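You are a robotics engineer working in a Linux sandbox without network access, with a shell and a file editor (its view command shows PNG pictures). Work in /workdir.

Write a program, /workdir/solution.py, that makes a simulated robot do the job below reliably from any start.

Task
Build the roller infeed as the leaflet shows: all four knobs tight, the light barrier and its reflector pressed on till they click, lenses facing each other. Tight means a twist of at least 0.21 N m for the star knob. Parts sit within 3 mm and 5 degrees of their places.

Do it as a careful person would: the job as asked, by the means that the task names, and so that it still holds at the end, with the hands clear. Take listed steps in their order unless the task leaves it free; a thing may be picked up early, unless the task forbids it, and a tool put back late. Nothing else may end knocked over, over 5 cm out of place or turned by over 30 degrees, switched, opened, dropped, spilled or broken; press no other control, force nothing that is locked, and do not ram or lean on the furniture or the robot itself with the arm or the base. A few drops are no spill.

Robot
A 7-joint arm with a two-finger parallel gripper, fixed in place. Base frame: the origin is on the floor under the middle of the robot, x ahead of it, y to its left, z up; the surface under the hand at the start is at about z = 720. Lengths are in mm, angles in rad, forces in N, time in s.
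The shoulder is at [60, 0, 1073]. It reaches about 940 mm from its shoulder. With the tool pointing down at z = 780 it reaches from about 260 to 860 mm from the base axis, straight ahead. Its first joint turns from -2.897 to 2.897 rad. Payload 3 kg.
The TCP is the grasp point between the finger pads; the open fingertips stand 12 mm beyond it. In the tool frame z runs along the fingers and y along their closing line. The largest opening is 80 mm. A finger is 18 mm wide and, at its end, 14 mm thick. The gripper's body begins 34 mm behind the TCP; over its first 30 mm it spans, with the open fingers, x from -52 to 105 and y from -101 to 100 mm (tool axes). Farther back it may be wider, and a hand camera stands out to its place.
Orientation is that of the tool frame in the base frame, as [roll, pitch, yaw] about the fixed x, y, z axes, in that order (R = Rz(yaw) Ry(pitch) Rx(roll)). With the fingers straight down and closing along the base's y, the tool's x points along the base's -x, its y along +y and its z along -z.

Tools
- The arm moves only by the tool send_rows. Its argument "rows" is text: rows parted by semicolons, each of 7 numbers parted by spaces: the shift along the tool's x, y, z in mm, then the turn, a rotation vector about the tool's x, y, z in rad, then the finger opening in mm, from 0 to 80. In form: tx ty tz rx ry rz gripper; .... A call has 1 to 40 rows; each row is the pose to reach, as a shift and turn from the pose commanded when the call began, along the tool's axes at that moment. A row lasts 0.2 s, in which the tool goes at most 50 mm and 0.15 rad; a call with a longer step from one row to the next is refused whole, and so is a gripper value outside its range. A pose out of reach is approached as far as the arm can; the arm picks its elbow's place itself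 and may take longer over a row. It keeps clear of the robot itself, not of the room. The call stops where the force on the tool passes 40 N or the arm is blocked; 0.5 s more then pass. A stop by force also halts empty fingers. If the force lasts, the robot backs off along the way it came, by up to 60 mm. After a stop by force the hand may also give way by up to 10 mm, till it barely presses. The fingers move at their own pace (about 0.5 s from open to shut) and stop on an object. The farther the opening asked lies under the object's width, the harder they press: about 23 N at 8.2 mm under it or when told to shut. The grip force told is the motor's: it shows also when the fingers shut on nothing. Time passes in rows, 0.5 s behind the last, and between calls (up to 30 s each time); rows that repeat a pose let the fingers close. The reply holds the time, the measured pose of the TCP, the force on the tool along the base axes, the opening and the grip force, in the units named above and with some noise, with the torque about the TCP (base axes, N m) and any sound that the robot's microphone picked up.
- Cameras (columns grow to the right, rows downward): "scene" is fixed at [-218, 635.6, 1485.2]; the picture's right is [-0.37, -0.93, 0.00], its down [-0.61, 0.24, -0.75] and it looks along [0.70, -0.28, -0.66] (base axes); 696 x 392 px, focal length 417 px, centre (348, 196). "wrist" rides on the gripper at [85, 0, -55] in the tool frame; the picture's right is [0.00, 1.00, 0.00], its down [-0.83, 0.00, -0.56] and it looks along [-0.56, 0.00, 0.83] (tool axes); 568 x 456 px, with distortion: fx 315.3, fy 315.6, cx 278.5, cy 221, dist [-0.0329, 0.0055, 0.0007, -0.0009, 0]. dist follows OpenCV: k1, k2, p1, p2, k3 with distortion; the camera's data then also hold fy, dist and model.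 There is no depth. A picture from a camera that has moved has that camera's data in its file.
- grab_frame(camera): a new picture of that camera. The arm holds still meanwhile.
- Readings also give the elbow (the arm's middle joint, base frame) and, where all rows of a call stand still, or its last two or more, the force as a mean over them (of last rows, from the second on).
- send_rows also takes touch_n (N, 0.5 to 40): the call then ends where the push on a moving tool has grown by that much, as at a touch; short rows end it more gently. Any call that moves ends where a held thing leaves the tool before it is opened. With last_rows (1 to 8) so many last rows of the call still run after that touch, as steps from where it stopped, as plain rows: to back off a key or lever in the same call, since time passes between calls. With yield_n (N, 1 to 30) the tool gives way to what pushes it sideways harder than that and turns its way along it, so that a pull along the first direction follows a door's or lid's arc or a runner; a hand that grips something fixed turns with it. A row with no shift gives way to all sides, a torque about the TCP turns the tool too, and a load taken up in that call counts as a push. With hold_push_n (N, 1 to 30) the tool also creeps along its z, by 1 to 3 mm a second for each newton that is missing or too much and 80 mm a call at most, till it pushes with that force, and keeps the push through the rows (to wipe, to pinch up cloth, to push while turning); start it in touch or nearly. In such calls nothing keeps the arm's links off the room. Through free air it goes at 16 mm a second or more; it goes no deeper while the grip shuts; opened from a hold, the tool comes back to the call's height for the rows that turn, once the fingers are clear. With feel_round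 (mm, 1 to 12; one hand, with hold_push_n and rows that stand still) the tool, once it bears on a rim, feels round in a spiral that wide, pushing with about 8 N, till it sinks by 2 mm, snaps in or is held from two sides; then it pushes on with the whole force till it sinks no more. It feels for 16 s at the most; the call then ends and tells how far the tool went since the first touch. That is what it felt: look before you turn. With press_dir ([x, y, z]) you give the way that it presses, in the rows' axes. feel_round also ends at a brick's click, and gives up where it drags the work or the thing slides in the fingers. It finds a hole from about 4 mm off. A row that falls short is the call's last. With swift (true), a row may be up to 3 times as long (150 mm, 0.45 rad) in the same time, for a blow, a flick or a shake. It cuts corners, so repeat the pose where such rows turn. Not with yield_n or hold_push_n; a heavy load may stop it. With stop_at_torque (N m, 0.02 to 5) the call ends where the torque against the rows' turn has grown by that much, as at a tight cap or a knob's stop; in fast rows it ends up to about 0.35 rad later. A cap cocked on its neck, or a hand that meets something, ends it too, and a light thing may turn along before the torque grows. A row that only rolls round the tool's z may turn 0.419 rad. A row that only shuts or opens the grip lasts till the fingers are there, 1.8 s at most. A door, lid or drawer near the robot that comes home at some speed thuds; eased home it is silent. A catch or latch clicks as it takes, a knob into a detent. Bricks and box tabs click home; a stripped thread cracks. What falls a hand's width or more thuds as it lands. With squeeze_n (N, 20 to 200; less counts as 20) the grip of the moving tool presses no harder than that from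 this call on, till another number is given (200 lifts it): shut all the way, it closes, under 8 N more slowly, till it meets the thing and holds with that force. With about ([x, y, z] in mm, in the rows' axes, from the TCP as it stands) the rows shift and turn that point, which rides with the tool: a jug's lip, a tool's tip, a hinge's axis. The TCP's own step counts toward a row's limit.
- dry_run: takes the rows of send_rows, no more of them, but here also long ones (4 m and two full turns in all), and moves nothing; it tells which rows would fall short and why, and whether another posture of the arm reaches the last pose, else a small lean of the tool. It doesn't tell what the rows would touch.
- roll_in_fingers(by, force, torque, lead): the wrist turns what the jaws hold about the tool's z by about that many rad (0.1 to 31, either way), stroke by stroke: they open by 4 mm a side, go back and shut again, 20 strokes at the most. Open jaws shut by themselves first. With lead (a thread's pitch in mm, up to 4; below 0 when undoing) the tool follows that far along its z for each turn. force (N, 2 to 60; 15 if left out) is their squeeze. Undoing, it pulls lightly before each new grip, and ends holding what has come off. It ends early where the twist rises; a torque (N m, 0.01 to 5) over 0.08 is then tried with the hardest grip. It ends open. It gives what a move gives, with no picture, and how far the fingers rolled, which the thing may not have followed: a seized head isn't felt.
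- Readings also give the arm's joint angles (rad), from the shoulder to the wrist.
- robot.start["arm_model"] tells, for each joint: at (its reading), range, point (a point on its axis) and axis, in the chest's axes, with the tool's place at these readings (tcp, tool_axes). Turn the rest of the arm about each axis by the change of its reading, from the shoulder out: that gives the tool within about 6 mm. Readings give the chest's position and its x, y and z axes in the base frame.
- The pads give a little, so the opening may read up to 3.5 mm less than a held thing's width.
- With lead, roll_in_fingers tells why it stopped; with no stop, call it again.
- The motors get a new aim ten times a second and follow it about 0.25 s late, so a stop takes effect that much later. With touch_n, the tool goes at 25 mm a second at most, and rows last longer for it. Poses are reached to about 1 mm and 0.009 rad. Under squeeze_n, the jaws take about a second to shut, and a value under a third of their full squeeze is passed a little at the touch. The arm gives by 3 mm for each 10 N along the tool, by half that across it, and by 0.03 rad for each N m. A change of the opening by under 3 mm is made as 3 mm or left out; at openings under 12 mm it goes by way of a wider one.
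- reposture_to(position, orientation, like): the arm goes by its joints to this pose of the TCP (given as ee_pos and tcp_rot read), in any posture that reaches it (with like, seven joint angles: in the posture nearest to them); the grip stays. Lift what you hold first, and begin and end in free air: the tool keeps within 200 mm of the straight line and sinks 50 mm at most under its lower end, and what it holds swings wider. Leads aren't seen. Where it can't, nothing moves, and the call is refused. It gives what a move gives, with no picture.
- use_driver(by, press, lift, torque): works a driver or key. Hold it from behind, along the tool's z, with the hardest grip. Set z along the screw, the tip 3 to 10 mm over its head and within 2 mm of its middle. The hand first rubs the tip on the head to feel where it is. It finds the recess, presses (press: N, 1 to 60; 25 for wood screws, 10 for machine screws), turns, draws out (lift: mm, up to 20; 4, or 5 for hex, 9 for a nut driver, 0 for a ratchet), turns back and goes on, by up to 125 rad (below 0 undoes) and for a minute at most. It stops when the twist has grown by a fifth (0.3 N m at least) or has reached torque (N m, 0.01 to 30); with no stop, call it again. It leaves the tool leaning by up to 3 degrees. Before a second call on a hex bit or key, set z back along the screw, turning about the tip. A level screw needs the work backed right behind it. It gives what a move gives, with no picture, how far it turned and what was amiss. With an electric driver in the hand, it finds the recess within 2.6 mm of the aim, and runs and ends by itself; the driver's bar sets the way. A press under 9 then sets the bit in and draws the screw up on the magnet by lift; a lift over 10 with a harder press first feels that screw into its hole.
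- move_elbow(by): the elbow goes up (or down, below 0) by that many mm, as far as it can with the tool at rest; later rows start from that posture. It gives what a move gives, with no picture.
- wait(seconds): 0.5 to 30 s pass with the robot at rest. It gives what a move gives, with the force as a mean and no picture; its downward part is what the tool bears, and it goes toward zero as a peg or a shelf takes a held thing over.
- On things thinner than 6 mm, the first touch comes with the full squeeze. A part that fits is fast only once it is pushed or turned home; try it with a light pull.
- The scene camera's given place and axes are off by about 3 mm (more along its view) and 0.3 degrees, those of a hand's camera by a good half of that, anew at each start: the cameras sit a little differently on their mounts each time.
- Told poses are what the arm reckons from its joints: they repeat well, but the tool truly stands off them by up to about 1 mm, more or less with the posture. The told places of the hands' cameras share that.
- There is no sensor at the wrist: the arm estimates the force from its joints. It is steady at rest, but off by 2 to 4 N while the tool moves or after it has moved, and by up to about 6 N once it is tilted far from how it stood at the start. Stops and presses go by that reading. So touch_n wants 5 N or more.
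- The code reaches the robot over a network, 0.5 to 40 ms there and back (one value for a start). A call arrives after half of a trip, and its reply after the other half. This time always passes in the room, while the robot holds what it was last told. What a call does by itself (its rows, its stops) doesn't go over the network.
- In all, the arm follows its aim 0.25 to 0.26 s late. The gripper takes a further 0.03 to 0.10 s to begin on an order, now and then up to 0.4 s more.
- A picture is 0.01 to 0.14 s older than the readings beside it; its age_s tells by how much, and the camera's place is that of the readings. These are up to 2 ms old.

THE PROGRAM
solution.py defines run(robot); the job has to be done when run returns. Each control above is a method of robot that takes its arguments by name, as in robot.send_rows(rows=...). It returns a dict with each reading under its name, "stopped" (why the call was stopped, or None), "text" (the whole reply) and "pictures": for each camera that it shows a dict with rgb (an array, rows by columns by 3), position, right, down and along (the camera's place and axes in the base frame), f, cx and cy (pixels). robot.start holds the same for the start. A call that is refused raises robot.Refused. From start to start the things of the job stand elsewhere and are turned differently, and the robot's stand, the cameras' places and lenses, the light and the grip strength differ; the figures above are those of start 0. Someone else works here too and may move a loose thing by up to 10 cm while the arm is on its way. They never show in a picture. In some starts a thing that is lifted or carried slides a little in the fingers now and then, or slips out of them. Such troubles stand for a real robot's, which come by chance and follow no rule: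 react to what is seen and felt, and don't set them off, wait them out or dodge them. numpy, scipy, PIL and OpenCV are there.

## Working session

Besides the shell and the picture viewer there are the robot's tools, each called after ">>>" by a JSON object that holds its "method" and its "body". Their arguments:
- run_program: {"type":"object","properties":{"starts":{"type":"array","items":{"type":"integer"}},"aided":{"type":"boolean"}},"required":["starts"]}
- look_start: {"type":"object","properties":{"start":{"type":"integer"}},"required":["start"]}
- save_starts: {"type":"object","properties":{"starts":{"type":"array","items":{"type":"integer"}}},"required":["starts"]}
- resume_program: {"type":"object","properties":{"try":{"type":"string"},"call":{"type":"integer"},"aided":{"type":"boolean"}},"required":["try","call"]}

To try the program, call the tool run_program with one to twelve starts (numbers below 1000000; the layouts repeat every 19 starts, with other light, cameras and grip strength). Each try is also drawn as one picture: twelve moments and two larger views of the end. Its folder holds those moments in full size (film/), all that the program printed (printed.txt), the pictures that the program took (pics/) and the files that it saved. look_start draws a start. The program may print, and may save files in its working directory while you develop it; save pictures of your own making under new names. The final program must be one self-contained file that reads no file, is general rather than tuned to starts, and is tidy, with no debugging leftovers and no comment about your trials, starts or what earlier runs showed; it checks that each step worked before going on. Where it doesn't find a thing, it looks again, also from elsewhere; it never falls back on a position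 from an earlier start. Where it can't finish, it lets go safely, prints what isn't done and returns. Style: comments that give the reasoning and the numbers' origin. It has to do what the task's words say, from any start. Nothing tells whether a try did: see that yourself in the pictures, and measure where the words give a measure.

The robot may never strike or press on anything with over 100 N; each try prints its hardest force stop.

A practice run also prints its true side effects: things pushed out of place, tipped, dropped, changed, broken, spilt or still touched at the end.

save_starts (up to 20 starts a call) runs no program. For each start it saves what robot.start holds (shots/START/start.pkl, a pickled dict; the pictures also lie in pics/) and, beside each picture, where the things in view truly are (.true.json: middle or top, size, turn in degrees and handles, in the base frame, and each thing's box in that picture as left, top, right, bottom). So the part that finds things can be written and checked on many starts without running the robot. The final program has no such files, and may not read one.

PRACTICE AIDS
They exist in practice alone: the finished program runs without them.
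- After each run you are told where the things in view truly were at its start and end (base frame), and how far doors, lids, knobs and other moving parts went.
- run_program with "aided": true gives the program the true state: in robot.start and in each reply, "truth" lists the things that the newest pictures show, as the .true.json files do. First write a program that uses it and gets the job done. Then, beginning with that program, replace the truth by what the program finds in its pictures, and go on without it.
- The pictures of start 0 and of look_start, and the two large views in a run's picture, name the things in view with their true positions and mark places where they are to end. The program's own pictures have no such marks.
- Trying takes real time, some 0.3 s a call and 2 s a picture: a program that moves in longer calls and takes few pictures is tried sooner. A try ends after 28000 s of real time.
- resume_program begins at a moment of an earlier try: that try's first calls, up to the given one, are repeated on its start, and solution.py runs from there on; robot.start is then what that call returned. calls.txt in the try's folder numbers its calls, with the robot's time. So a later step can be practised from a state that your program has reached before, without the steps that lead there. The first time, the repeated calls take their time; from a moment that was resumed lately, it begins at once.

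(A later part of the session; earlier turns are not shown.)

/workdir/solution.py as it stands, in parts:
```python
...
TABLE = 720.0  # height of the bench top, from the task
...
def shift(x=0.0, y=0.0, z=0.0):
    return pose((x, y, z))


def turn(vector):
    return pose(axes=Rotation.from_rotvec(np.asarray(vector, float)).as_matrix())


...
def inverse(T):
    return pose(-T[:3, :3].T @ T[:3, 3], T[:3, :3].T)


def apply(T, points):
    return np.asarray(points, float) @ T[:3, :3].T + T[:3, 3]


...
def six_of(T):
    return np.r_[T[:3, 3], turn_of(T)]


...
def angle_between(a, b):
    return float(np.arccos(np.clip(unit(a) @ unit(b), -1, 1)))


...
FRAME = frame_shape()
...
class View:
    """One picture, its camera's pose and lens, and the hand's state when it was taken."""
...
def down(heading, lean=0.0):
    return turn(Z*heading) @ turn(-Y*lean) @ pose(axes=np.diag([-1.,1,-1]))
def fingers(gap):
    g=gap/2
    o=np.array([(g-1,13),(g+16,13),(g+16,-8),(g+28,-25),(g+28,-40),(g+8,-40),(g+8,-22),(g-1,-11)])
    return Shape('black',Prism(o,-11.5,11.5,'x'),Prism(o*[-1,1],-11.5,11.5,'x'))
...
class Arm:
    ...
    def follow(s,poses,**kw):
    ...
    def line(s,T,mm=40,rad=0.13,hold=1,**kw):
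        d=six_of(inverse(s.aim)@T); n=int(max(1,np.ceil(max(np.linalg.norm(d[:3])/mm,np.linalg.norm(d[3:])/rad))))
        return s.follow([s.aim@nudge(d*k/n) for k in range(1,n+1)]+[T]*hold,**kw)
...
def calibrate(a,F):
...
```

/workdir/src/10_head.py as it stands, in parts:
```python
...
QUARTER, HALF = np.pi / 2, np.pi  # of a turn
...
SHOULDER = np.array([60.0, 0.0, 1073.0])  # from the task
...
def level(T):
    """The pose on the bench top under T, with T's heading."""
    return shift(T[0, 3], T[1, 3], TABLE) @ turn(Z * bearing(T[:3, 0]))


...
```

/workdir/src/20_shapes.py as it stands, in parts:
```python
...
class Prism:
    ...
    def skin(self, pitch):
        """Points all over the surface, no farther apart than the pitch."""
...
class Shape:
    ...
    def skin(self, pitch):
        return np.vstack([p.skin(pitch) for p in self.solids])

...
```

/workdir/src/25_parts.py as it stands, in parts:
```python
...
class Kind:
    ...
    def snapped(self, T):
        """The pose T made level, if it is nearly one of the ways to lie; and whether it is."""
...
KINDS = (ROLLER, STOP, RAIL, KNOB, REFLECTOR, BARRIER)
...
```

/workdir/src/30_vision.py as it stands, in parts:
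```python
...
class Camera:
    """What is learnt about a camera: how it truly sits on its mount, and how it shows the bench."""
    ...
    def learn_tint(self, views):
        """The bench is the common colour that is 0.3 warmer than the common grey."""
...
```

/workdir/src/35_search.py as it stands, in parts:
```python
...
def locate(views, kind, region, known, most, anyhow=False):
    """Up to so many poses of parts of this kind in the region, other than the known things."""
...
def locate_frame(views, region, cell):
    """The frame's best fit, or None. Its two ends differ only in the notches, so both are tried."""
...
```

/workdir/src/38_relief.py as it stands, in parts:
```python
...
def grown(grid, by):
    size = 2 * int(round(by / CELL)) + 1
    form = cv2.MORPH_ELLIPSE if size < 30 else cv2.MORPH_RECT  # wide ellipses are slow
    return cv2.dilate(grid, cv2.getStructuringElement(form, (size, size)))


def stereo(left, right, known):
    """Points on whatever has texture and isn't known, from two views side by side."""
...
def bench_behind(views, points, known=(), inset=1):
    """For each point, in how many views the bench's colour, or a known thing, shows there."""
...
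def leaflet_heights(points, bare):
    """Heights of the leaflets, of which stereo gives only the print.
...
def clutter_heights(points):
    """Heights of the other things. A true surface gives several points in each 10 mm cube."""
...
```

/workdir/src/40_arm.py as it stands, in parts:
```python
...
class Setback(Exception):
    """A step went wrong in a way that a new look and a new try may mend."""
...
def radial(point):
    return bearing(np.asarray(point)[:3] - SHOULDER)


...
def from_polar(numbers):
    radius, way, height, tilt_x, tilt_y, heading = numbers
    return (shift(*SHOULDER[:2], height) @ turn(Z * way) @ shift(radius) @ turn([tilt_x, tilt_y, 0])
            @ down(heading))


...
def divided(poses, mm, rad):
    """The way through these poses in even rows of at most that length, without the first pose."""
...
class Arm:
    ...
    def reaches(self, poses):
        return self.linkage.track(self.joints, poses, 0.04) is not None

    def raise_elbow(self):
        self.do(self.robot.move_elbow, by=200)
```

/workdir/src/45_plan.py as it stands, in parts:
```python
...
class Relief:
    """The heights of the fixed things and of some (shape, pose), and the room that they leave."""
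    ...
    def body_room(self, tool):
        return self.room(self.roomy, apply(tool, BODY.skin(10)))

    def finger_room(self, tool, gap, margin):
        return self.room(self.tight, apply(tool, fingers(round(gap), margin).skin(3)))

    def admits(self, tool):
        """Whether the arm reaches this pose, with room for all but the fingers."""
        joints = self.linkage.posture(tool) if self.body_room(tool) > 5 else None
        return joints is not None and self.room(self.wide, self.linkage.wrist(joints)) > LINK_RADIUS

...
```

```bash
cd /workdir; cat > src/50_bench.py <<'EOF'
# ---------------------------------------------------------------------------
# The bench: what is known to be where, and the looks that find it out.
# ---------------------------------------------------------------------------

class Part:
    """A loose part. A sensor's pose may be turned the wrong way until its marks have been read."""

    def __init__(self, kind, T):
        self.kind, self.pose, self.way_known = kind, kind.snapped(T)[0], not kind.alike[len(kind.twins):]

    @property
    def middle(self):
        return apply(self.pose, self.kind.shape.middle)


class Bench:
    def __init__(self, robot):
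        self.robot, self.arm, self.camera = robot, Arm(robot), Camera()
        self.frame = None
        self.loose, self.mounted = [], []  # parts; seats
        self.fixed = np.full(GRID_SIZE, TALLEST, np.float32)  # nothing is free before it is seen
        self.bare = np.zeros(GRID_SIZE, bool)

    def things(self, but=None):
        """(shape, pose) of all that is known, but for one part."""
        if self.frame is None:
            return []
        return [(FRAME, self.frame), *((s.kind.shape, self.frame @ s.pose) for s in self.mounted),
                *((p.kind.shape, p.pose) for p in self.loose if p is not but)]

    def relief(self, but=None):
        return Relief(self.fixed, self.things(but), self.arm.linkage)

    def spots(self):
        """Places 30 mm apart with bare bench all round."""
        return GRID[::15, ::15][grown(np.uint8(~self.bare), 26)[::15, ::15] == 0]

    def travel(self, goal, part=None, held=None):
        """Goes to a pose over all that is in the way; carrying a part that sits so in the tool's axes."""
        arm = self.arm
        load = np.zeros((0, 3)) if part is None else apply(held, part.kind.shape.skin(6))
        way = self.relief(part).way(arm.aim, goal, max(arm.gap, 0 if part else arm.opening), load)
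        rows = [*divided(way, 20 if part else 40, 0.12), goal]
        if not arm.reaches(rows):
            arm.raise_elbow()
            if not arm.reaches(rows):
                raise Setback("the arm doesn't reach along that way")
        arm.follow(rows)

    def look(self):
        arm = self.arm
        picture = self.robot.grab_frame(camera="wrist")["pictures"]["wrist"]
        return View(picture, self.camera, arm.tool, [(fingers(round(arm.gap), 2), arm.tool)])

    def look_at(self, point, distance, pitch, heading=None):
        """A view of a point, as nearly as there is room from this distance, slant and heading."""
        arm, relief = self.arm, self.relief()
        heading = radial(point) if heading is None else heading
        changes = itertools.product(np.arange(-6, 6) * HALF / 6, (0, 0.2, -0.2, 0.4, -0.4, 0.6), (1, 1.25, 1.6, 2))
        for swing, tip, factor in sorted(changes, key=lambda c: abs(c[0]) + 2 * abs(c[1]) + 2 * c[2]):
            axes = down(heading + swing, pitch + tip - angle_between(arm.camera[:3, 2], Z))
            camera = axes @ arm.camera
            tool = shift(*(point - factor * distance * camera[:3, 2] - camera[:3, 3])) @ axes
            if relief.finger_room(tool, arm.opening, 2) > 20 and relief.body_room(tool) > 20 and relief.admits(tool):
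                self.travel(tool)
                return self.look()
        raise Setback("no room to look from")

    def find_frame(self):
        """Finds the frame roughly. The arm may hide it from the scene camera, so it steps aside."""
        pictures = self.robot.start["pictures"]
        for way in (None, 0.0, -1.2, 1.2, -0.6, 0.6):
            if way is not None:
                self.travel(from_polar([480, way, TABLE + 360, 0, 0, 0]))
                pictures = self.robot.grab_frame(camera="scene")["pictures"]
            view = View(pictures["scene"], Camera())
            view.camera.learn_tint([view])
            if found := locate_frame([view], (shift(300, 0, TABLE), (1300, 1900, 56)), 7):
                self.frame = found.pose
                return
        raise Setback("the frame isn't to be seen")

    def facing(self):
        """The frame's place on the bench, with y away from the robot."""
        T = level(self.frame)
        return T if T[:3, 1] @ (T[:3, 3] - SHOULDER) > 0 else T @ turn(HALF * Z)

    def survey(self):
        """Pairs of views of the bench round the frame: a far row, which shows the leaflets, and a near one."""
        self.arm.opening, T, pairs = 80, self.facing(), []
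        columns = np.linspace(-400, 400, 5) * (1 if apply(inverse(T), self.arm.tool[:3, 3])[0] < 0 else -1)
        for x, y, distance, pitch in [*((x, 150, 480, 0.55) for x in columns),
                                      *((x, -140, 410, 0.15) for x in columns[::-1])]:
            left = self.look_at(apply(T, [x, y, 0]), distance, pitch)
            # A slanting step, since stereo is blind to lines along it and print runs level.
            self.arm.line(shift(*left.told[:3, :3] @ [24, -20, 0]) @ self.arm.aim, 40)
            pairs.append((left, self.look()))
        return pairs

    def map_fixed(self, pairs):
        """Maps all that isn't a known thing, and where the bench is bare."""
        views, known = [left for left, _ in pairs], self.things()
        points = np.vstack([stereo(left, right, known) for left, right in pairs])
        points = points[points[:, 2] > TABLE + 15]
        points = points[bench_behind(views, points, known, 3) == 0]
        floor = np.c_[GRID.reshape(-1, 2), np.full(GRID[..., 0].size, TABLE)]
        self.bare = (bench_behind(views, floor, known) > 1).reshape(GRID_SIZE)
        leaflets, clutter = leaflet_heights(points, self.bare), clutter_heights(points)
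        self.fixed = np.where(grown(leaflets, 60) > 0, leaflets, clutter)

    def explore(self):
        """Finds the frame, calibrates the wrist camera on it, and finds the parts."""
        self.find_frame()
        pairs = self.survey()
        views = [left for left, _ in pairs]
        self.camera.learn_tint(views)
        found = locate_frame(views, (self.facing(), (700, 600, 55)), 5)
        if not found:
            raise Setback("the frame isn't where the scene camera showed it")
        self.frame = found.pose
        self.map_fixed(pairs)
        middle = self.facing()[:3, 3]
        around = [self.look_at(middle, 260, 0.55, radial(middle) + swing) for swing in (-1.57, 0, 1.57, 3.0)]
        self.frame = calibrate(around + views, self.camera, self.frame)
        self.find_missing(views)
        self.map_fixed(pairs)

    def missing(self, kind):
        return kind.count - sum(thing.kind is kind for thing in [*self.loose, *self.mounted])

    def find_missing(self, views):
        for kind in KINDS:
            if self.missing(kind):
                region = (self.facing() @ shift(40, -30), (1150, 720, 72))
                self.loose += [Part(kind, f.pose) for f in locate(views, kind, region, self.things(), self.missing(kind))]


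EOF
cat > dev/x_survey.py <<'EOF'
import pickle, time
def run(robot):
    b=Bench(robot); t0=time.time(); L=[]; look=b.look; grab=robot.grab_frame; truths=[]
    class R:
        def __getattr__(s,n): return getattr(robot,n)
        def grab_frame(s,**k):
            o=grab(**k); s.last=o; return o
    b.robot=R()
    def look2():
        v=look(); o=b.robot.last; pickle.dump(dict(o['pictures']['wrist'],tool=b.arm.tool,gap=b.arm.gap,truth=o.get('truth'),q=b.arm.joints),open('view%03d.pkl'%len(L),'wb')); L.append(1); return v
    b.look=look2
    b.find_missing=lambda v:None
    b.explore(); pickle.dump((b.frame,b.camera.mount),open('cal.pkl','wb'))
    q0=b.arm.joints; p0=b.arm.tool; b.arm.raise_elbow()
    print('%.0fs'%(time.time()-t0),six_of(b.camera.mount).round(3),q0.round(2),b.arm.joints.round(2),six_of(inverse(p0)@b.arm.tool).round(2))
EOF
cat > dev/mk.sh <<'EOF'
#!/bin/bash
cd /workdir; cat src/*.py "$@" > solution.py; python -m py_compile solution.py && wc -l solution.py
EOF
dev/mk.sh dev/x_survey.py
```

```text
1389 solution.py
```

>>> {"method": "run_program", "body": {"starts": [39,40], "aided": true}}

```text
start 39: the program ran to its end; ended at 62 s after 49 calls; force stops 0; side effects: none; picture: runs/022_start39/film.png
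truly, at the start (base frame, mm): roller frame middle [604.0, -27.0, 748.0], turned -91.0 degrees; roller middle [350.0, 248.0, 741.0], turned 2.0 degrees; roller middle [401.0, 227.0, 741.0], turned 3.0 degrees; roller middle [451.0, 229.0, 741.0], turned 3.0 degrees; roller middle [501.0, 231.0, 741.0], turned 3.0 degrees; roller middle [551.0, 234.0, 741.0], turned 3.0 degrees; roller middle [681.0, 223.0, 735.0], turned 8.0 degrees; guide rail middle [426.0, 20.0, 734.0], turned 96.0 degrees; guide rail middle [336.0, -57.0, 734.0], turned 93.0 degrees; end stop middle [706.0, -336.0, 753.0], turned 68.0 degrees; star knob middle [420.0, -198.0, 735.0], turned -80.0 degrees; star knob middle [344.0, -449.0, 735.0], turned 44.0 degrees; star knob middle [445.0, -432.0, 735.0], turned 116.0 degrees; star knob middle [665.0, -268.0, 735.0], turned -174.0 degrees; light barrier middle [524.0, -371.0, 730.0], turned 57.0 degrees; reflector middle [450.0, -344.0, 728.0], turned 136.0 degrees
truly, at the end (base frame, mm): roller frame middle [604.0, -27.0, 748.0], turned -91.0 degrees; roller middle [350.0, 248.0, 741.0], turned 2.0 degrees; roller middle [401.0, 227.0, 741.0], turned 3.0 degrees; roller middle [451.0, 229.0, 741.0], turned 3.0 degrees; roller middle [501.0, 231.0, 741.0], turned 3.0 degrees; roller middle [551.0, 234.0, 741.0], turned 3.0 degrees; roller middle [681.0, 223.0, 735.0], turned 8.0 degrees; guide rail middle [426.0, 20.0, 734.0], turned 96.0 degrees; guide rail middle [336.0, -57.0, 734.0], turned 93.0 degrees; end stop middle [706.0, -336.0, 753.0], turned 68.0 degrees; star knob middle [420.0, -198.0, 735.0], turned -80.0 degrees; star knob middle [445.0, -432.0, 735.0], turned 116.0 degrees; star knob middle [665.0, -268.0, 735.0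], turned -174.0 degrees; light barrier middle [524.0, -371.0, 730.0], turned 57.0 degrees; reflector middle [450.0, -344.0, 728.0], turned 136.0 degrees; leaflet middle [860.0, -41.0, 853.0], turned -84.0 degrees
45s [-0.923 -0.208  0.817 -0.001  0.004  0.002] [-0.62  0.46  0.57  2.06 -0.4   0.67 -2.74] [-0.43  0.42  0.36  2.07 -0.25  0.65 -2.84] [ 0.05  0.2  -0.2   0.    0.    0.  ]

start 40: the program ran to its end; ended at 61 s after 49 calls; force stops 0; side effects: none; picture: runs/022_start40/film.png
truly, at the start (base frame, mm): roller frame middle [472.0, 436.0, 748.0], turned 133.0 degrees; roller middle [105.0, 411.0, 735.0], turned -132.0 degrees; roller middle [169.0, 525.0, 741.0], turned 40.0 degrees; roller middle [207.0, 557.0, 741.0], turned 40.0 degrees; roller middle [246.0, 589.0, 741.0], turned 40.0 degrees; roller middle [284.0, 621.0, 741.0], turned 40.0 degrees; roller middle [423.0, 748.0, 735.0], turned 36.0 degrees; guide rail middle [377.0, 345.0, 734.0], turned -47.0 degrees; guide rail middle [270.0, 299.0, 734.0], turned 121.0 degrees; end stop middle [706.0, 292.0, 753.0], turned -49.0 degrees; star knob middle [771.0, 232.0, 735.0], turned 26.0 degrees; star knob middle [564.0, 135.0, 735.0], turned 87.0 degrees; star knob middle [679.0, 112.0, 735.0], turned 0.0 degrees; star knob middle [424.0, 182.0, 735.0], turned -93.0 degrees; light barrier middle [699.0, 367.0, 730.0], turned 69.0 degrees; reflector middle [745.0, 166.0, 728.0], turned 38.0 degrees
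truly, at the end (base frame, mm): roller frame middle [472.0, 436.0, 748.0], turned 133.0 degrees; roller middle [105.0, 411.0, 735.0], turned -132.0 degrees; roller middle [169.0, 525.0, 741.0], turned 40.0 degrees; roller middle [207.0, 557.0, 741.0], turned 40.0 degrees; roller middle [246.0, 589.0, 741.0], turned 40.0 degrees; roller middle [284.0, 621.0, 741.0], turned 40.0 degrees; roller middle [423.0, 748.0, 735.0], turned 36.0 degrees; guide rail middle [377.0, 345.0, 734.0], turned -47.0 degrees; guide rail middle [270.0, 299.0, 734.0], turned 121.0 degrees; end stop middle [706.0, 292.0, 753.0], turned -49.0 degrees; star knob middle [771.0, 232.0, 735.0], turned 26.0 degrees; star knob middle [564.0, 135.0, 735.0], turned 87.0 degrees; star knob middle [679.0, 112.0, 735.0], turned 0.0 degrees; star knob middle [424.0, 182.0, 735.0], turned -93.0 degrees; light barrier middle [699.0, 367.0, 730.0], turned 69.0 degrees; reflector middle [745.0, 166.0, 728.0], turned 38.0 degrees
44s [ 8.920e-01  1.499e+00 -2.652e+00  0.000e+00 -2.000e-03 -3.000e-03] [ 0.19  0.66  0.68  1.82 -0.56  0.82 -2.66] [ 0.46  0.56  0.38  1.84 -0.3   0.75 -2.82] [-0.39 -0.17  0.38  0.   -0.    0.  ]
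```

>>> {"method": "run_program", "body": {"starts": [41,42,43,44,45,46,47,48,49], "aided": true}}

```text
start 41: the program ran to its end; ended at 63 s after 49 calls; force stops 0; side effects: none; picture: runs/023_start41/film.png
truly, at the start (base frame, mm): roller frame middle [491.0, 352.0, 748.0], turned -45.0 degrees; roller middle [118.0, 405.0, 741.0], turned 45.0 degrees; roller middle [153.0, 440.0, 741.0], turned 45.0 degrees; roller middle [189.0, 475.0, 741.0], turned 45.0 degrees; roller middle [225.0, 510.0, 741.0], turned 45.0 degrees; roller middle [260.0, 545.0, 741.0], turned 45.0 degrees; roller middle [348.0, 618.0, 735.0], turned 48.0 degrees; guide rail middle [324.0, 302.0, 734.0], turned 133.0 degrees; guide rail middle [323.0, 164.0, 734.0], turned -34.0 degrees; end stop middle [700.0, 198.0, 753.0], turned 39.0 degrees; star knob middle [635.0, -93.0, 735.0], turned 149.0 degrees; star knob middle [653.0, 91.0, 735.0], turned 178.0 degrees; star knob middle [665.0, 17.0, 735.0], turned -125.0 degrees; star knob middle [626.0, 178.0, 735.0], turned 128.0 degrees; light barrier middle [794.0, 136.0, 730.0], turned -126.0 degrees; reflector middle [796.0, 222.0, 728.0], turned 135.0 degrees
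truly, at the end (base frame, mm): roller frame middle [491.0, 352.0, 748.0], turned -45.0 degrees; roller middle [118.0, 405.0, 741.0], turned 45.0 degrees; roller middle [153.0, 440.0, 741.0], turned 45.0 degrees; roller middle [189.0, 475.0, 741.0], turned 45.0 degrees; roller middle [225.0, 510.0, 741.0], turned 45.0 degrees; roller middle [260.0, 545.0, 741.0], turned 45.0 degrees; roller middle [348.0, 618.0, 735.0], turned 48.0 degrees; guide rail middle [324.0, 302.0, 734.0], turned 133.0 degrees; guide rail middle [323.0, 164.0, 734.0], turned -34.0 degrees; end stop middle [700.0, 198.0, 753.0], turned 39.0 degrees; star knob middle [635.0, -93.0, 735.0], turned 149.0 degrees; star knob middle [653.0, 91.0, 735.0], turned 178.0 degrees; star knob middle [665.0, 17.0, 735.0], turned -125.0 degrees; star knob middle [626.0, 178.0, 735.0], turned 128.0 degrees; light barrier middle [794.0, 136.0, 730.0], turned -126.0 degrees; reflector middle [796.0, 222.0, 728.0], turned 135.0 degrees
104s [ 8.61e-01 -9.60e-02  1.11e+00  1.00e-03  2.00e-03  2.00e-03] [ 0.25  0.46  0.44  2.03 -0.3   0.68 -2.81] [ 0.25  0.46  0.44  2.03 -0.3   0.68 -2.81] [ 0.  -0.  -0.1 -0.   0.   0. ]

start 42: the program ran to its end; ended at 65 s after 49 calls; force stops 0; side effects: none; picture: runs/023_start42/film.png
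truly, at the start (base frame, mm): roller frame middle [434.0, 405.0, 748.0], turned -39.0 degrees; roller middle [103.0, 471.0, 741.0], turned 42.0 degrees; roller middle [140.0, 505.0, 741.0], turned 42.0 degrees; roller middle [177.0, 539.0, 741.0], turned 42.0 degrees; roller middle [214.0, 572.0, 741.0], turned 42.0 degrees; roller middle [251.0, 606.0, 741.0], turned 42.0 degrees; roller middle [288.0, 640.0, 741.0], turned 42.0 degrees; guide rail middle [290.0, 323.0, 734.0], turned -53.0 degrees; guide rail middle [235.0, 248.0, 734.0], turned 134.0 degrees; end stop middle [418.0, 55.0, 753.0], turned -147.0 degrees; star knob middle [517.0, -38.0, 735.0], turned -70.0 degrees; star knob middle [604.0, 128.0, 735.0], turned -133.0 degrees; star knob middle [709.0, 201.0, 735.0], turned -136.0 degrees; star knob middle [617.0, 281.0, 735.0], turned 50.0 degrees; light barrier middle [554.0, 67.0, 730.0], turned -29.0 degrees; reflector middle [427.0, 186.0, 728.0], turned 124.0 degrees
truly, at the end (base frame, mm): roller frame middle [434.0, 405.0, 748.0], turned -39.0 degrees; roller middle [103.0, 471.0, 741.0], turned 42.0 degrees; roller middle [140.0, 505.0, 741.0], turned 42.0 degrees; roller middle [177.0, 539.0, 741.0], turned 42.0 degrees; roller middle [214.0, 572.0, 741.0], turned 42.0 degrees; roller middle [251.0, 606.0, 741.0], turned 42.0 degrees; roller middle [288.0, 640.0, 741.0], turned 42.0 degrees; guide rail middle [290.0, 323.0, 734.0], turned -53.0 degrees; guide rail middle [235.0, 248.0, 734.0], turned 134.0 degrees; end stop middle [418.0, 55.0, 753.0], turned -147.0 degrees; star knob middle [517.0, -38.0, 735.0], turned -70.0 degrees; star knob middle [604.0, 128.0, 735.0], turned -133.0 degrees; star knob middle [709.0, 201.0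, 735.0], turned -136.0 degrees; star knob middle [617.0, 281.0, 735.0], turned 50.0 degrees; light barrier middle [554.0, 67.0, 730.0], turned -29.0 degrees; reflector middle [427.0, 186.0, 728.0], turned 124.0 degrees
104s [ 2.133e+00 -3.500e-02 -3.830e-01  2.000e-03  1.000e-03 -4.000e-03] [ 0.2   0.5   0.62  2.03 -0.46  0.7  -2.7 ] [ 0.35  0.45  0.47  2.04 -0.34  0.67 -2.78] [ 0.23  0.05 -0.29 -0.   -0.    0.  ]

start 43: the program ran to its end; ended at 62 s after 49 calls; force stops 0; side effects: none; picture: runs/023_start43/film.png
truly, at the start (base frame, mm): roller frame middle [451.0, 391.0, 748.0], turned -52.0 degrees; roller middle [71.0, 411.0, 735.0], turned 40.0 degrees; roller middle [153.0, 498.0, 741.0], turned 42.0 degrees; roller middle [190.0, 532.0, 741.0], turned 42.0 degrees; roller middle [227.0, 565.0, 741.0], turned 42.0 degrees; roller middle [264.0, 599.0, 741.0], turned 42.0 degrees; roller middle [350.0, 687.0, 738.0], turned -24.0 degrees; guide rail middle [304.0, 329.0, 734.0], turned -44.0 degrees; guide rail middle [254.0, 267.0, 734.0], turned 147.0 degrees; end stop middle [738.0, 260.0, 753.0], turned 27.0 degrees; star knob middle [472.0, 97.0, 735.0], turned 17.0 degrees; star knob middle [668.0, 65.0, 735.0], turned 27.0 degrees; star knob middle [418.0, 185.0, 735.0], turned 137.0 degrees; star knob middle [548.0, -16.0, 735.0], turned 44.0 degrees; light barrier middle [630.0, 247.0, 730.0], turned 77.0 degrees; reflector middle [586.0, 96.0, 728.0], turned -132.0 degrees
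truly, at the end (base frame, mm): roller frame middle [451.0, 391.0, 748.0], turned -52.0 degrees; roller middle [71.0, 411.0, 735.0], turned 40.0 degrees; roller middle [153.0, 498.0, 741.0], turned 42.0 degrees; roller middle [190.0, 532.0, 741.0], turned 42.0 degrees; roller middle [227.0, 565.0, 741.0], turned 42.0 degrees; roller middle [264.0, 599.0, 741.0], turned 42.0 degrees; roller middle [350.0, 687.0, 738.0], turned -24.0 degrees; guide rail middle [304.0, 329.0, 734.0], turned -44.0 degrees; guide rail middle [254.0, 267.0, 734.0], turned 147.0 degrees; end stop middle [738.0, 260.0, 753.0], turned 27.0 degrees; star knob middle [472.0, 97.0, 735.0], turned 17.0 degrees; star knob middle [668.0, 65.0, 735.0], turned 27.0 degrees; star knob middle [418.0, 185.0, 735.0], turned 137.0 degrees; star knob middle [548.0, -16.0, 735.0], turned 44.0 degrees; light barrier middle [630.0, 247.0, 730.0], turned 77.0 degrees; reflector middle [586.0, 96.0, 728.0], turned -132.0 degrees
107s [-9.14e-01  3.55e-01 -1.84e+00 -2.00e-03  1.00e-03 -3.00e-03] [ 0.18  0.49  0.62  2.04 -0.46  0.7  -2.7 ] [ 0.31  0.45  0.48  2.04 -0.34  0.67 -2.78] [ 0.25  0.18 -0.29  0.   -0.   -0.  ]

start 44: the program ran to its end; ended at 64 s after 49 calls; force stops 0; side effects: none; picture: runs/023_start44/film.png
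truly, at the start (base frame, mm): roller frame middle [483.0, 378.0, 748.0], turned -45.0 degrees; roller middle [155.0, 449.0, 741.0], turned 42.0 degrees; roller middle [180.0, 339.0, 735.0], turned -132.0 degrees; roller middle [230.0, 516.0, 741.0], turned 42.0 degrees; roller middle [267.0, 549.0, 741.0], turned 42.0 degrees; roller middle [304.0, 583.0, 741.0], turned 42.0 degrees; roller middle [341.0, 616.0, 741.0], turned 42.0 degrees; guide rail middle [377.0, 296.0, 734.0], turned -44.0 degrees; guide rail middle [373.0, 213.0, 734.0], turned 134.0 degrees; end stop middle [844.0, 336.0, 753.0], turned 173.0 degrees; star knob middle [634.0, 54.0, 735.0], turned -108.0 degrees; star knob middle [552.0, 143.0, 735.0], turned 113.0 degrees; star knob middle [321.0, 177.0, 735.0], turned -62.0 degrees; star knob middle [660.0, -81.0, 735.0], turned 132.0 degrees; light barrier middle [618.0, 180.0, 730.0], turned 151.0 degrees; reflector middle [729.0, 103.0, 728.0], turned 148.0 degrees
truly, at the end (base frame, mm): roller frame middle [483.0, 378.0, 748.0], turned -45.0 degrees; roller middle [155.0, 449.0, 741.0], turned 42.0 degrees; roller middle [180.0, 339.0, 735.0], turned -132.0 degrees; roller middle [230.0, 516.0, 741.0], turned 42.0 degrees; roller middle [267.0, 549.0, 741.0], turned 42.0 degrees; roller middle [304.0, 583.0, 741.0], turned 42.0 degrees; roller middle [341.0, 616.0, 741.0], turned 42.0 degrees; guide rail middle [377.0, 296.0, 734.0], turned -44.0 degrees; guide rail middle [373.0, 213.0, 734.0], turned 134.0 degrees; end stop middle [844.0, 336.0, 753.0], turned 173.0 degrees; star knob middle [634.0, 54.0, 735.0], turned -108.0 degrees; star knob middle [552.0, 143.0, 735.0], turned 113.0 degrees; star knob middle [321.0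, 177.0, 735.0], turned -62.0 degrees; star knob middle [660.0, -81.0, 735.0], turned 132.0 degrees; light barrier middle [618.0, 180.0, 730.0], turned 151.0 degrees; reflector middle [729.0, 103.0, 728.0], turned 148.0 degrees
102s [ 0.152  0.189 -0.078  0.003  0.001  0.002] [ 0.35  0.48  0.39  1.98 -0.28  0.69 -2.83] [ 0.35  0.48  0.39  1.98 -0.28  0.69 -2.82] [-0.08 -0.06 -0.1   0.    0.    0.  ]

start 45: the program ran to its end; ended at 63 s after 49 calls; force stops 0; side effects: none; picture: runs/023_start45/film.png
truly, at the start (base frame, mm): roller frame middle [587.0, 396.0, 748.0], turned -49.0 degrees; roller middle [226.0, 401.0, 741.0], turned 48.0 degrees; roller middle [259.0, 438.0, 741.0], turned 48.0 degrees; roller middle [292.0, 475.0, 741.0], turned 48.0 degrees; roller middle [326.0, 512.0, 741.0], turned 48.0 degrees; roller middle [359.0, 549.0, 741.0], turned 48.0 degrees; roller middle [499.0, 700.0, 735.0], turned 154.0 degrees; guide rail middle [461.0, 302.0, 734.0], turned -51.0 degrees; guide rail middle [425.0, 225.0, 734.0], turned 132.0 degrees; end stop middle [662.0, 121.0, 753.0], turned 166.0 degrees; star knob middle [572.0, 195.0, 735.0], turned -61.0 degrees; star knob middle [761.0, 12.0, 735.0], turned -63.0 degrees; star knob middle [842.0, 88.0, 735.0], turned -146.0 degrees; star knob middle [838.0, 217.0, 735.0], turned -19.0 degrees; light barrier middle [770.0, 244.0, 730.0], turned -55.0 degrees; reflector middle [676.0, 28.0, 728.0], turned -30.0 degrees
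truly, at the end (base frame, mm): roller frame middle [587.0, 396.0, 748.0], turned -49.0 degrees; roller middle [226.0, 401.0, 741.0], turned 48.0 degrees; roller middle [259.0, 438.0, 741.0], turned 48.0 degrees; roller middle [292.0, 475.0, 741.0], turned 48.0 degrees; roller middle [326.0, 512.0, 741.0], turned 48.0 degrees; roller middle [359.0, 549.0, 741.0], turned 48.0 degrees; guide rail middle [461.0, 302.0, 734.0], turned -51.0 degrees; guide rail middle [425.0, 225.0, 734.0], turned 132.0 degrees; end stop middle [662.0, 121.0, 753.0], turned 166.0 degrees; star knob middle [572.0, 195.0, 735.0], turned -61.0 degrees; star knob middle [761.0, 12.0, 735.0], turned -63.0 degrees; star knob middle [842.0, 88.0, 735.0], turned -146.0 degrees; star knob middle [838.0, 217.0, 735.0], turned -19.0 degrees; light barrier middle [770.0, 244.0, 730.0], turned -55.0 degrees; reflector middle [676.0, 28.0, 728.0], turned -30.0 degrees; leaflet middle [792.0, 566.0, 853.0], turned -39.0 degrees
103s [ 0.138  0.57   1.69   0.    -0.003 -0.   ] [ 0.42  0.7   0.26  1.58 -0.23  0.84 -2.88] [ 0.42  0.7   0.26  1.58 -0.23  0.84 -2.88] [-0.09 -0.05 -0.   -0.    0.    0.  ]

start 46: the program ran to its end; ended at 64 s after 49 calls; force stops 0; side effects: none; picture: runs/023_start46/film.png
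truly, at the start (base frame, mm): roller frame middle [291.0, -472.0, 748.0], turned -141.0 degrees; roller middle [274.0, -122.0, 739.0], turned -59.0 degrees; roller middle [380.0, -109.0, 741.0], turned -51.0 degrees; roller middle [411.0, -148.0, 741.0], turned -51.0 degrees; roller middle [442.0, -187.0, 741.0], turned -51.0 degrees; roller middle [473.0, -227.0, 741.0], turned -51.0 degrees; roller middle [582.0, -310.0, 735.0], turned 160.0 degrees; guide rail middle [218.0, -324.0, 734.0], turned -139.0 degrees; guide rail middle [141.0, -294.0, 734.0], turned -145.0 degrees; end stop middle [-17.0, -612.0, 753.0], turned -156.0 degrees; star knob middle [42.0, -559.0, 735.0], turned -18.0 degrees; star knob middle [112.0, -441.0, 735.0], turned 138.0 degrees; star knob middle [-6.0, -466.0, 735.0], turned -46.0 degrees; star knob middle [47.0, -742.0, 735.0], turned -55.0 degrees; light barrier middle [-63.0, -512.0, 730.0], turned -39.0 degrees; reflector middle [120.0, -602.0, 728.0], turned 22.0 degrees
truly, at the end (base frame, mm): roller frame middle [291.0, -472.0, 748.0], turned -141.0 degrees; roller middle [274.0, -122.0, 739.0], turned -59.0 degrees; roller middle [380.0, -109.0, 741.0], turned -51.0 degrees; roller middle [411.0, -148.0, 741.0], turned -51.0 degrees; roller middle [442.0, -187.0, 741.0], turned -51.0 degrees; roller middle [473.0, -227.0, 741.0], turned -51.0 degrees; roller middle [582.0, -310.0, 735.0], turned 160.0 degrees; guide rail middle [218.0, -324.0, 734.0], turned -139.0 degrees; guide rail middle [141.0, -294.0, 734.0], turned -145.0 degrees; end stop middle [-17.0, -612.0, 753.0], turned -156.0 degrees; star knob middle [42.0, -559.0, 735.0], turned -18.0 degrees; star knob middle [112.0, -441.0, 735.0], turned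 138.0 degrees; star knob middle [-6.0, -466.0, 735.0], turned -46.0 degrees; star knob middle [47.0, -742.0, 735.0], turned -55.0 degrees; light barrier middle [-63.0, -512.0, 730.0], turned -39.0 degrees; reflector middle [120.0, -602.0, 728.0], turned 22.0 degrees
99s [ 8.080e-01  6.560e-01  1.659e+00 -1.000e-03  1.000e-03 -1.000e-03] [-1.12  0.34 -0.02  2.16 -0.    0.59 -3.01] [-1.12  0.34 -0.02  2.16 -0.    0.59 -3.01] [-0.07 -0.13 -0.    0.   -0.    0.  ]

start 47: the program ran to its end; ended at 65 s after 49 calls; force stops 0; side effects: none; picture: runs/023_start47/film.png
truly, at the start (base frame, mm): roller frame middle [304.0, -553.0, 748.0], turned -135.0 degrees; roller middle [304.0, -194.0, 741.0], turned -40.0 degrees; roller middle [342.0, -226.0, 741.0], turned -40.0 degrees; roller middle [381.0, -258.0, 741.0], turned -40.0 degrees; roller middle [419.0, -290.0, 741.0], turned -40.0 degrees; roller middle [458.0, -322.0, 741.0], turned -40.0 degrees; roller middle [496.0, -353.0, 741.0], turned -40.0 degrees; guide rail middle [183.0, -416.0, 734.0], turned -139.0 degrees; guide rail middle [140.0, -347.0, 734.0], turned 52.0 degrees; end stop middle [159.0, -837.0, 753.0], turned 41.0 degrees; star knob middle [-20.0, -691.0, 735.0], turned 57.0 degrees; star knob middle [-93.0, -682.0, 735.0], turned -161.0 degrees; star knob middle [86.0, -546.0, 735.0], turned 34.0 degrees; star knob middle [-169.0, -703.0, 735.0], turned 85.0 degrees; light barrier middle [52.0, -660.0, 730.0], turned -53.0 degrees; reflector middle [41.0, -745.0, 728.0], turned 106.0 degrees
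truly, at the end (base frame, mm): roller frame middle [304.0, -553.0, 748.0], turned -135.0 degrees; roller middle [304.0, -194.0, 741.0], turned -40.0 degrees; roller middle [342.0, -226.0, 741.0], turned -40.0 degrees; roller middle [381.0, -258.0, 741.0], turned -40.0 degrees; roller middle [419.0, -290.0, 741.0], turned -40.0 degrees; roller middle [458.0, -322.0, 741.0], turned -40.0 degrees; roller middle [496.0, -353.0, 741.0], turned -40.0 degrees; guide rail middle [183.0, -416.0, 734.0], turned -139.0 degrees; guide rail middle [140.0, -347.0, 734.0], turned 52.0 degrees; end stop middle [159.0, -837.0, 753.0], turned 41.0 degrees; star knob middle [-20.0, -691.0, 735.0], turned 57.0 degrees; star knob middle [-93.0, -682.0, 735.0], turned -161.0 degrees; star knob middle [86.0, -546.0, 735.0], turned 34.0 degrees; star knob middle [-169.0, -703.0, 735.0], turned 85.0 degrees; light barrier middle [52.0, -660.0, 730.0], turned -53.0 degrees; reflector middle [41.0, -745.0, 728.0], turned 106.0 degrees
102s [-2.520e-01  1.918e+00 -2.551e+00 -2.000e-03  2.000e-03  3.000e-03] [-1.64  0.61  0.52  1.81 -0.42  0.78 -2.75] [-1.52  0.58  0.39  1.82 -0.32  0.76 -2.81] [ 0.14  0.25 -0.09 -0.   -0.    0.  ]

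start 48: the program ran to its end; ended at 63 s after 49 calls; force stops 0; side effects: none; picture: runs/023_start48/film.png
truly, at the start (base frame, mm): roller frame middle [522.0, 370.0, 748.0], turned 124.0 degrees; roller middle [184.0, 463.0, 741.0], turned 51.0 degrees; roller middle [215.0, 502.0, 741.0], turned 51.0 degrees; roller middle [246.0, 541.0, 741.0], turned 51.0 degrees; roller middle [277.0, 580.0, 741.0], turned 51.0 degrees; roller middle [309.0, 619.0, 741.0], turned 51.0 degrees; roller middle [340.0, 658.0, 741.0], turned 51.0 degrees; guide rail middle [344.0, 325.0, 734.0], turned 131.0 degrees; guide rail middle [312.0, 242.0, 734.0], turned -51.0 degrees; end stop middle [808.0, 169.0, 753.0], turned -67.0 degrees; star knob middle [451.0, 99.0, 735.0], turned 115.0 degrees; star knob middle [627.0, -14.0, 735.0], turned 136.0 degrees; star knob middle [740.0, 284.0, 735.0], turned -106.0 degrees; star knob middle [494.0, 159.0, 735.0], turned -89.0 degrees; light barrier middle [691.0, 112.0, 730.0], turned -131.0 degrees; reflector middle [570.0, 90.0, 728.0], turned 41.0 degrees
truly, at the end (base frame, mm): roller frame middle [522.0, 370.0, 748.0], turned 124.0 degrees; roller middle [184.0, 463.0, 741.0], turned 51.0 degrees; roller middle [215.0, 502.0, 741.0], turned 51.0 degrees; roller middle [246.0, 541.0, 741.0], turned 51.0 degrees; roller middle [277.0, 580.0, 741.0], turned 51.0 degrees; roller middle [309.0, 619.0, 741.0], turned 51.0 degrees; roller middle [340.0, 658.0, 741.0], turned 51.0 degrees; guide rail middle [344.0, 325.0, 734.0], turned 131.0 degrees; guide rail middle [312.0, 242.0, 734.0], turned -51.0 degrees; end stop middle [808.0, 169.0, 753.0], turned -67.0 degrees; star knob middle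 [451.0, 99.0, 735.0], turned 115.0 degrees; star knob middle [627.0, -14.0, 735.0], turned 136.0 degrees; star knob middle [740.0, 284.0, 735.0], turned -106.0 degrees; star knob middle [494.0, 159.0, 735.0], turned -89.0 degrees; light barrier middle [691.0, 112.0, 730.0], turned -131.0 degrees; reflector middle [570.0, 90.0, 728.0], turned 41.0 degrees
97s [-2.170e-01 -1.606e+00  2.710e-01 -1.000e-03 -1.000e-03 -2.000e-03] [ 0.04  0.64  0.69  1.85 -0.57  0.81 -2.65] [ 0.31  0.55  0.38  1.87 -0.3   0.74 -2.82] [-0.87  0.07  0.26  0.01 -0.   -0.  ]

start 49: the program ran to its end; ended at 63 s after 49 calls; force stops 0; side effects: none; picture: runs/023_start49/film.png
truly, at the start (base frame, mm): roller frame middle [551.0, 421.0, 748.0], turned -49.0 degrees; roller middle [184.0, 452.0, 741.0], turned 36.0 degrees; roller middle [224.0, 482.0, 741.0], turned 36.0 degrees; roller middle [264.0, 512.0, 741.0], turned 36.0 degrees; roller middle [304.0, 541.0, 741.0], turned 36.0 degrees; roller middle [345.0, 571.0, 741.0], turned 36.0 degrees; roller middle [473.0, 703.0, 735.0], turned -113.0 degrees; guide rail middle [424.0, 323.0, 734.0], turned -41.0 degrees; guide rail middle [377.0, 274.0, 734.0], turned 142.0 degrees; end stop middle [744.0, 21.0, 753.0], turned 152.0 degrees; star knob middle [472.0, 157.0, 735.0], turned 51.0 degrees; star knob middle [808.0, 188.0, 735.0], turned 47.0 degrees; star knob middle [560.0, 155.0, 735.0], turned 165.0 degrees; star knob middle [553.0, 37.0, 735.0], turned 167.0 degrees; light barrier middle [745.0, 313.0, 730.0], turned -4.0 degrees; reflector middle [613.0, 108.0, 728.0], turned 59.0 degrees
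truly, at the end (base frame, mm): roller frame middle [551.0, 421.0, 748.0], turned -49.0 degrees; roller middle [184.0, 452.0, 741.0], turned 36.0 degrees; roller middle [224.0, 482.0, 741.0], turned 36.0 degrees; roller middle [264.0, 512.0, 741.0], turned 36.0 degrees; roller middle [304.0, 541.0, 741.0], turned 36.0 degrees; roller middle [345.0, 571.0, 741.0], turned 36.0 degrees; roller middle [473.0, 703.0, 735.0], turned -113.0 degrees; guide rail middle [424.0, 323.0, 734.0], turned -41.0 degrees; guide rail middle [377.0, 274.0, 734.0], turned 142.0 degrees; end stop middle [744.0, 21.0, 753.0], turned 152.0 degrees; star knob middle [472.0, 157.0, 735.0], turned 51.0 degrees; star knob middle [808.0, 188.0, 735.0], turned 47.0 degrees; star knob middle [560.0, 155.0, 735.0], turned 165.0 degrees; star knob middle [553.0, 37.0, 735.0], turned 167.0 degrees; light barrier middle [745.0, 313.0, 730.0], turned -4.0 degrees; reflector middle [613.0, 108.0, 728.0], turned 59.0 degrees
104s [ 6.150e-01  1.725e+00 -1.648e+00  4.000e-03  1.000e-03  2.000e-03] [ 0.38  0.69  0.38  1.62 -0.33  0.84 -2.82] [ 0.58  0.66  0.14  1.63 -0.13  0.81 -2.93] [ 0.14 -0.39 -0.29  0.    0.   -0.  ]
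```

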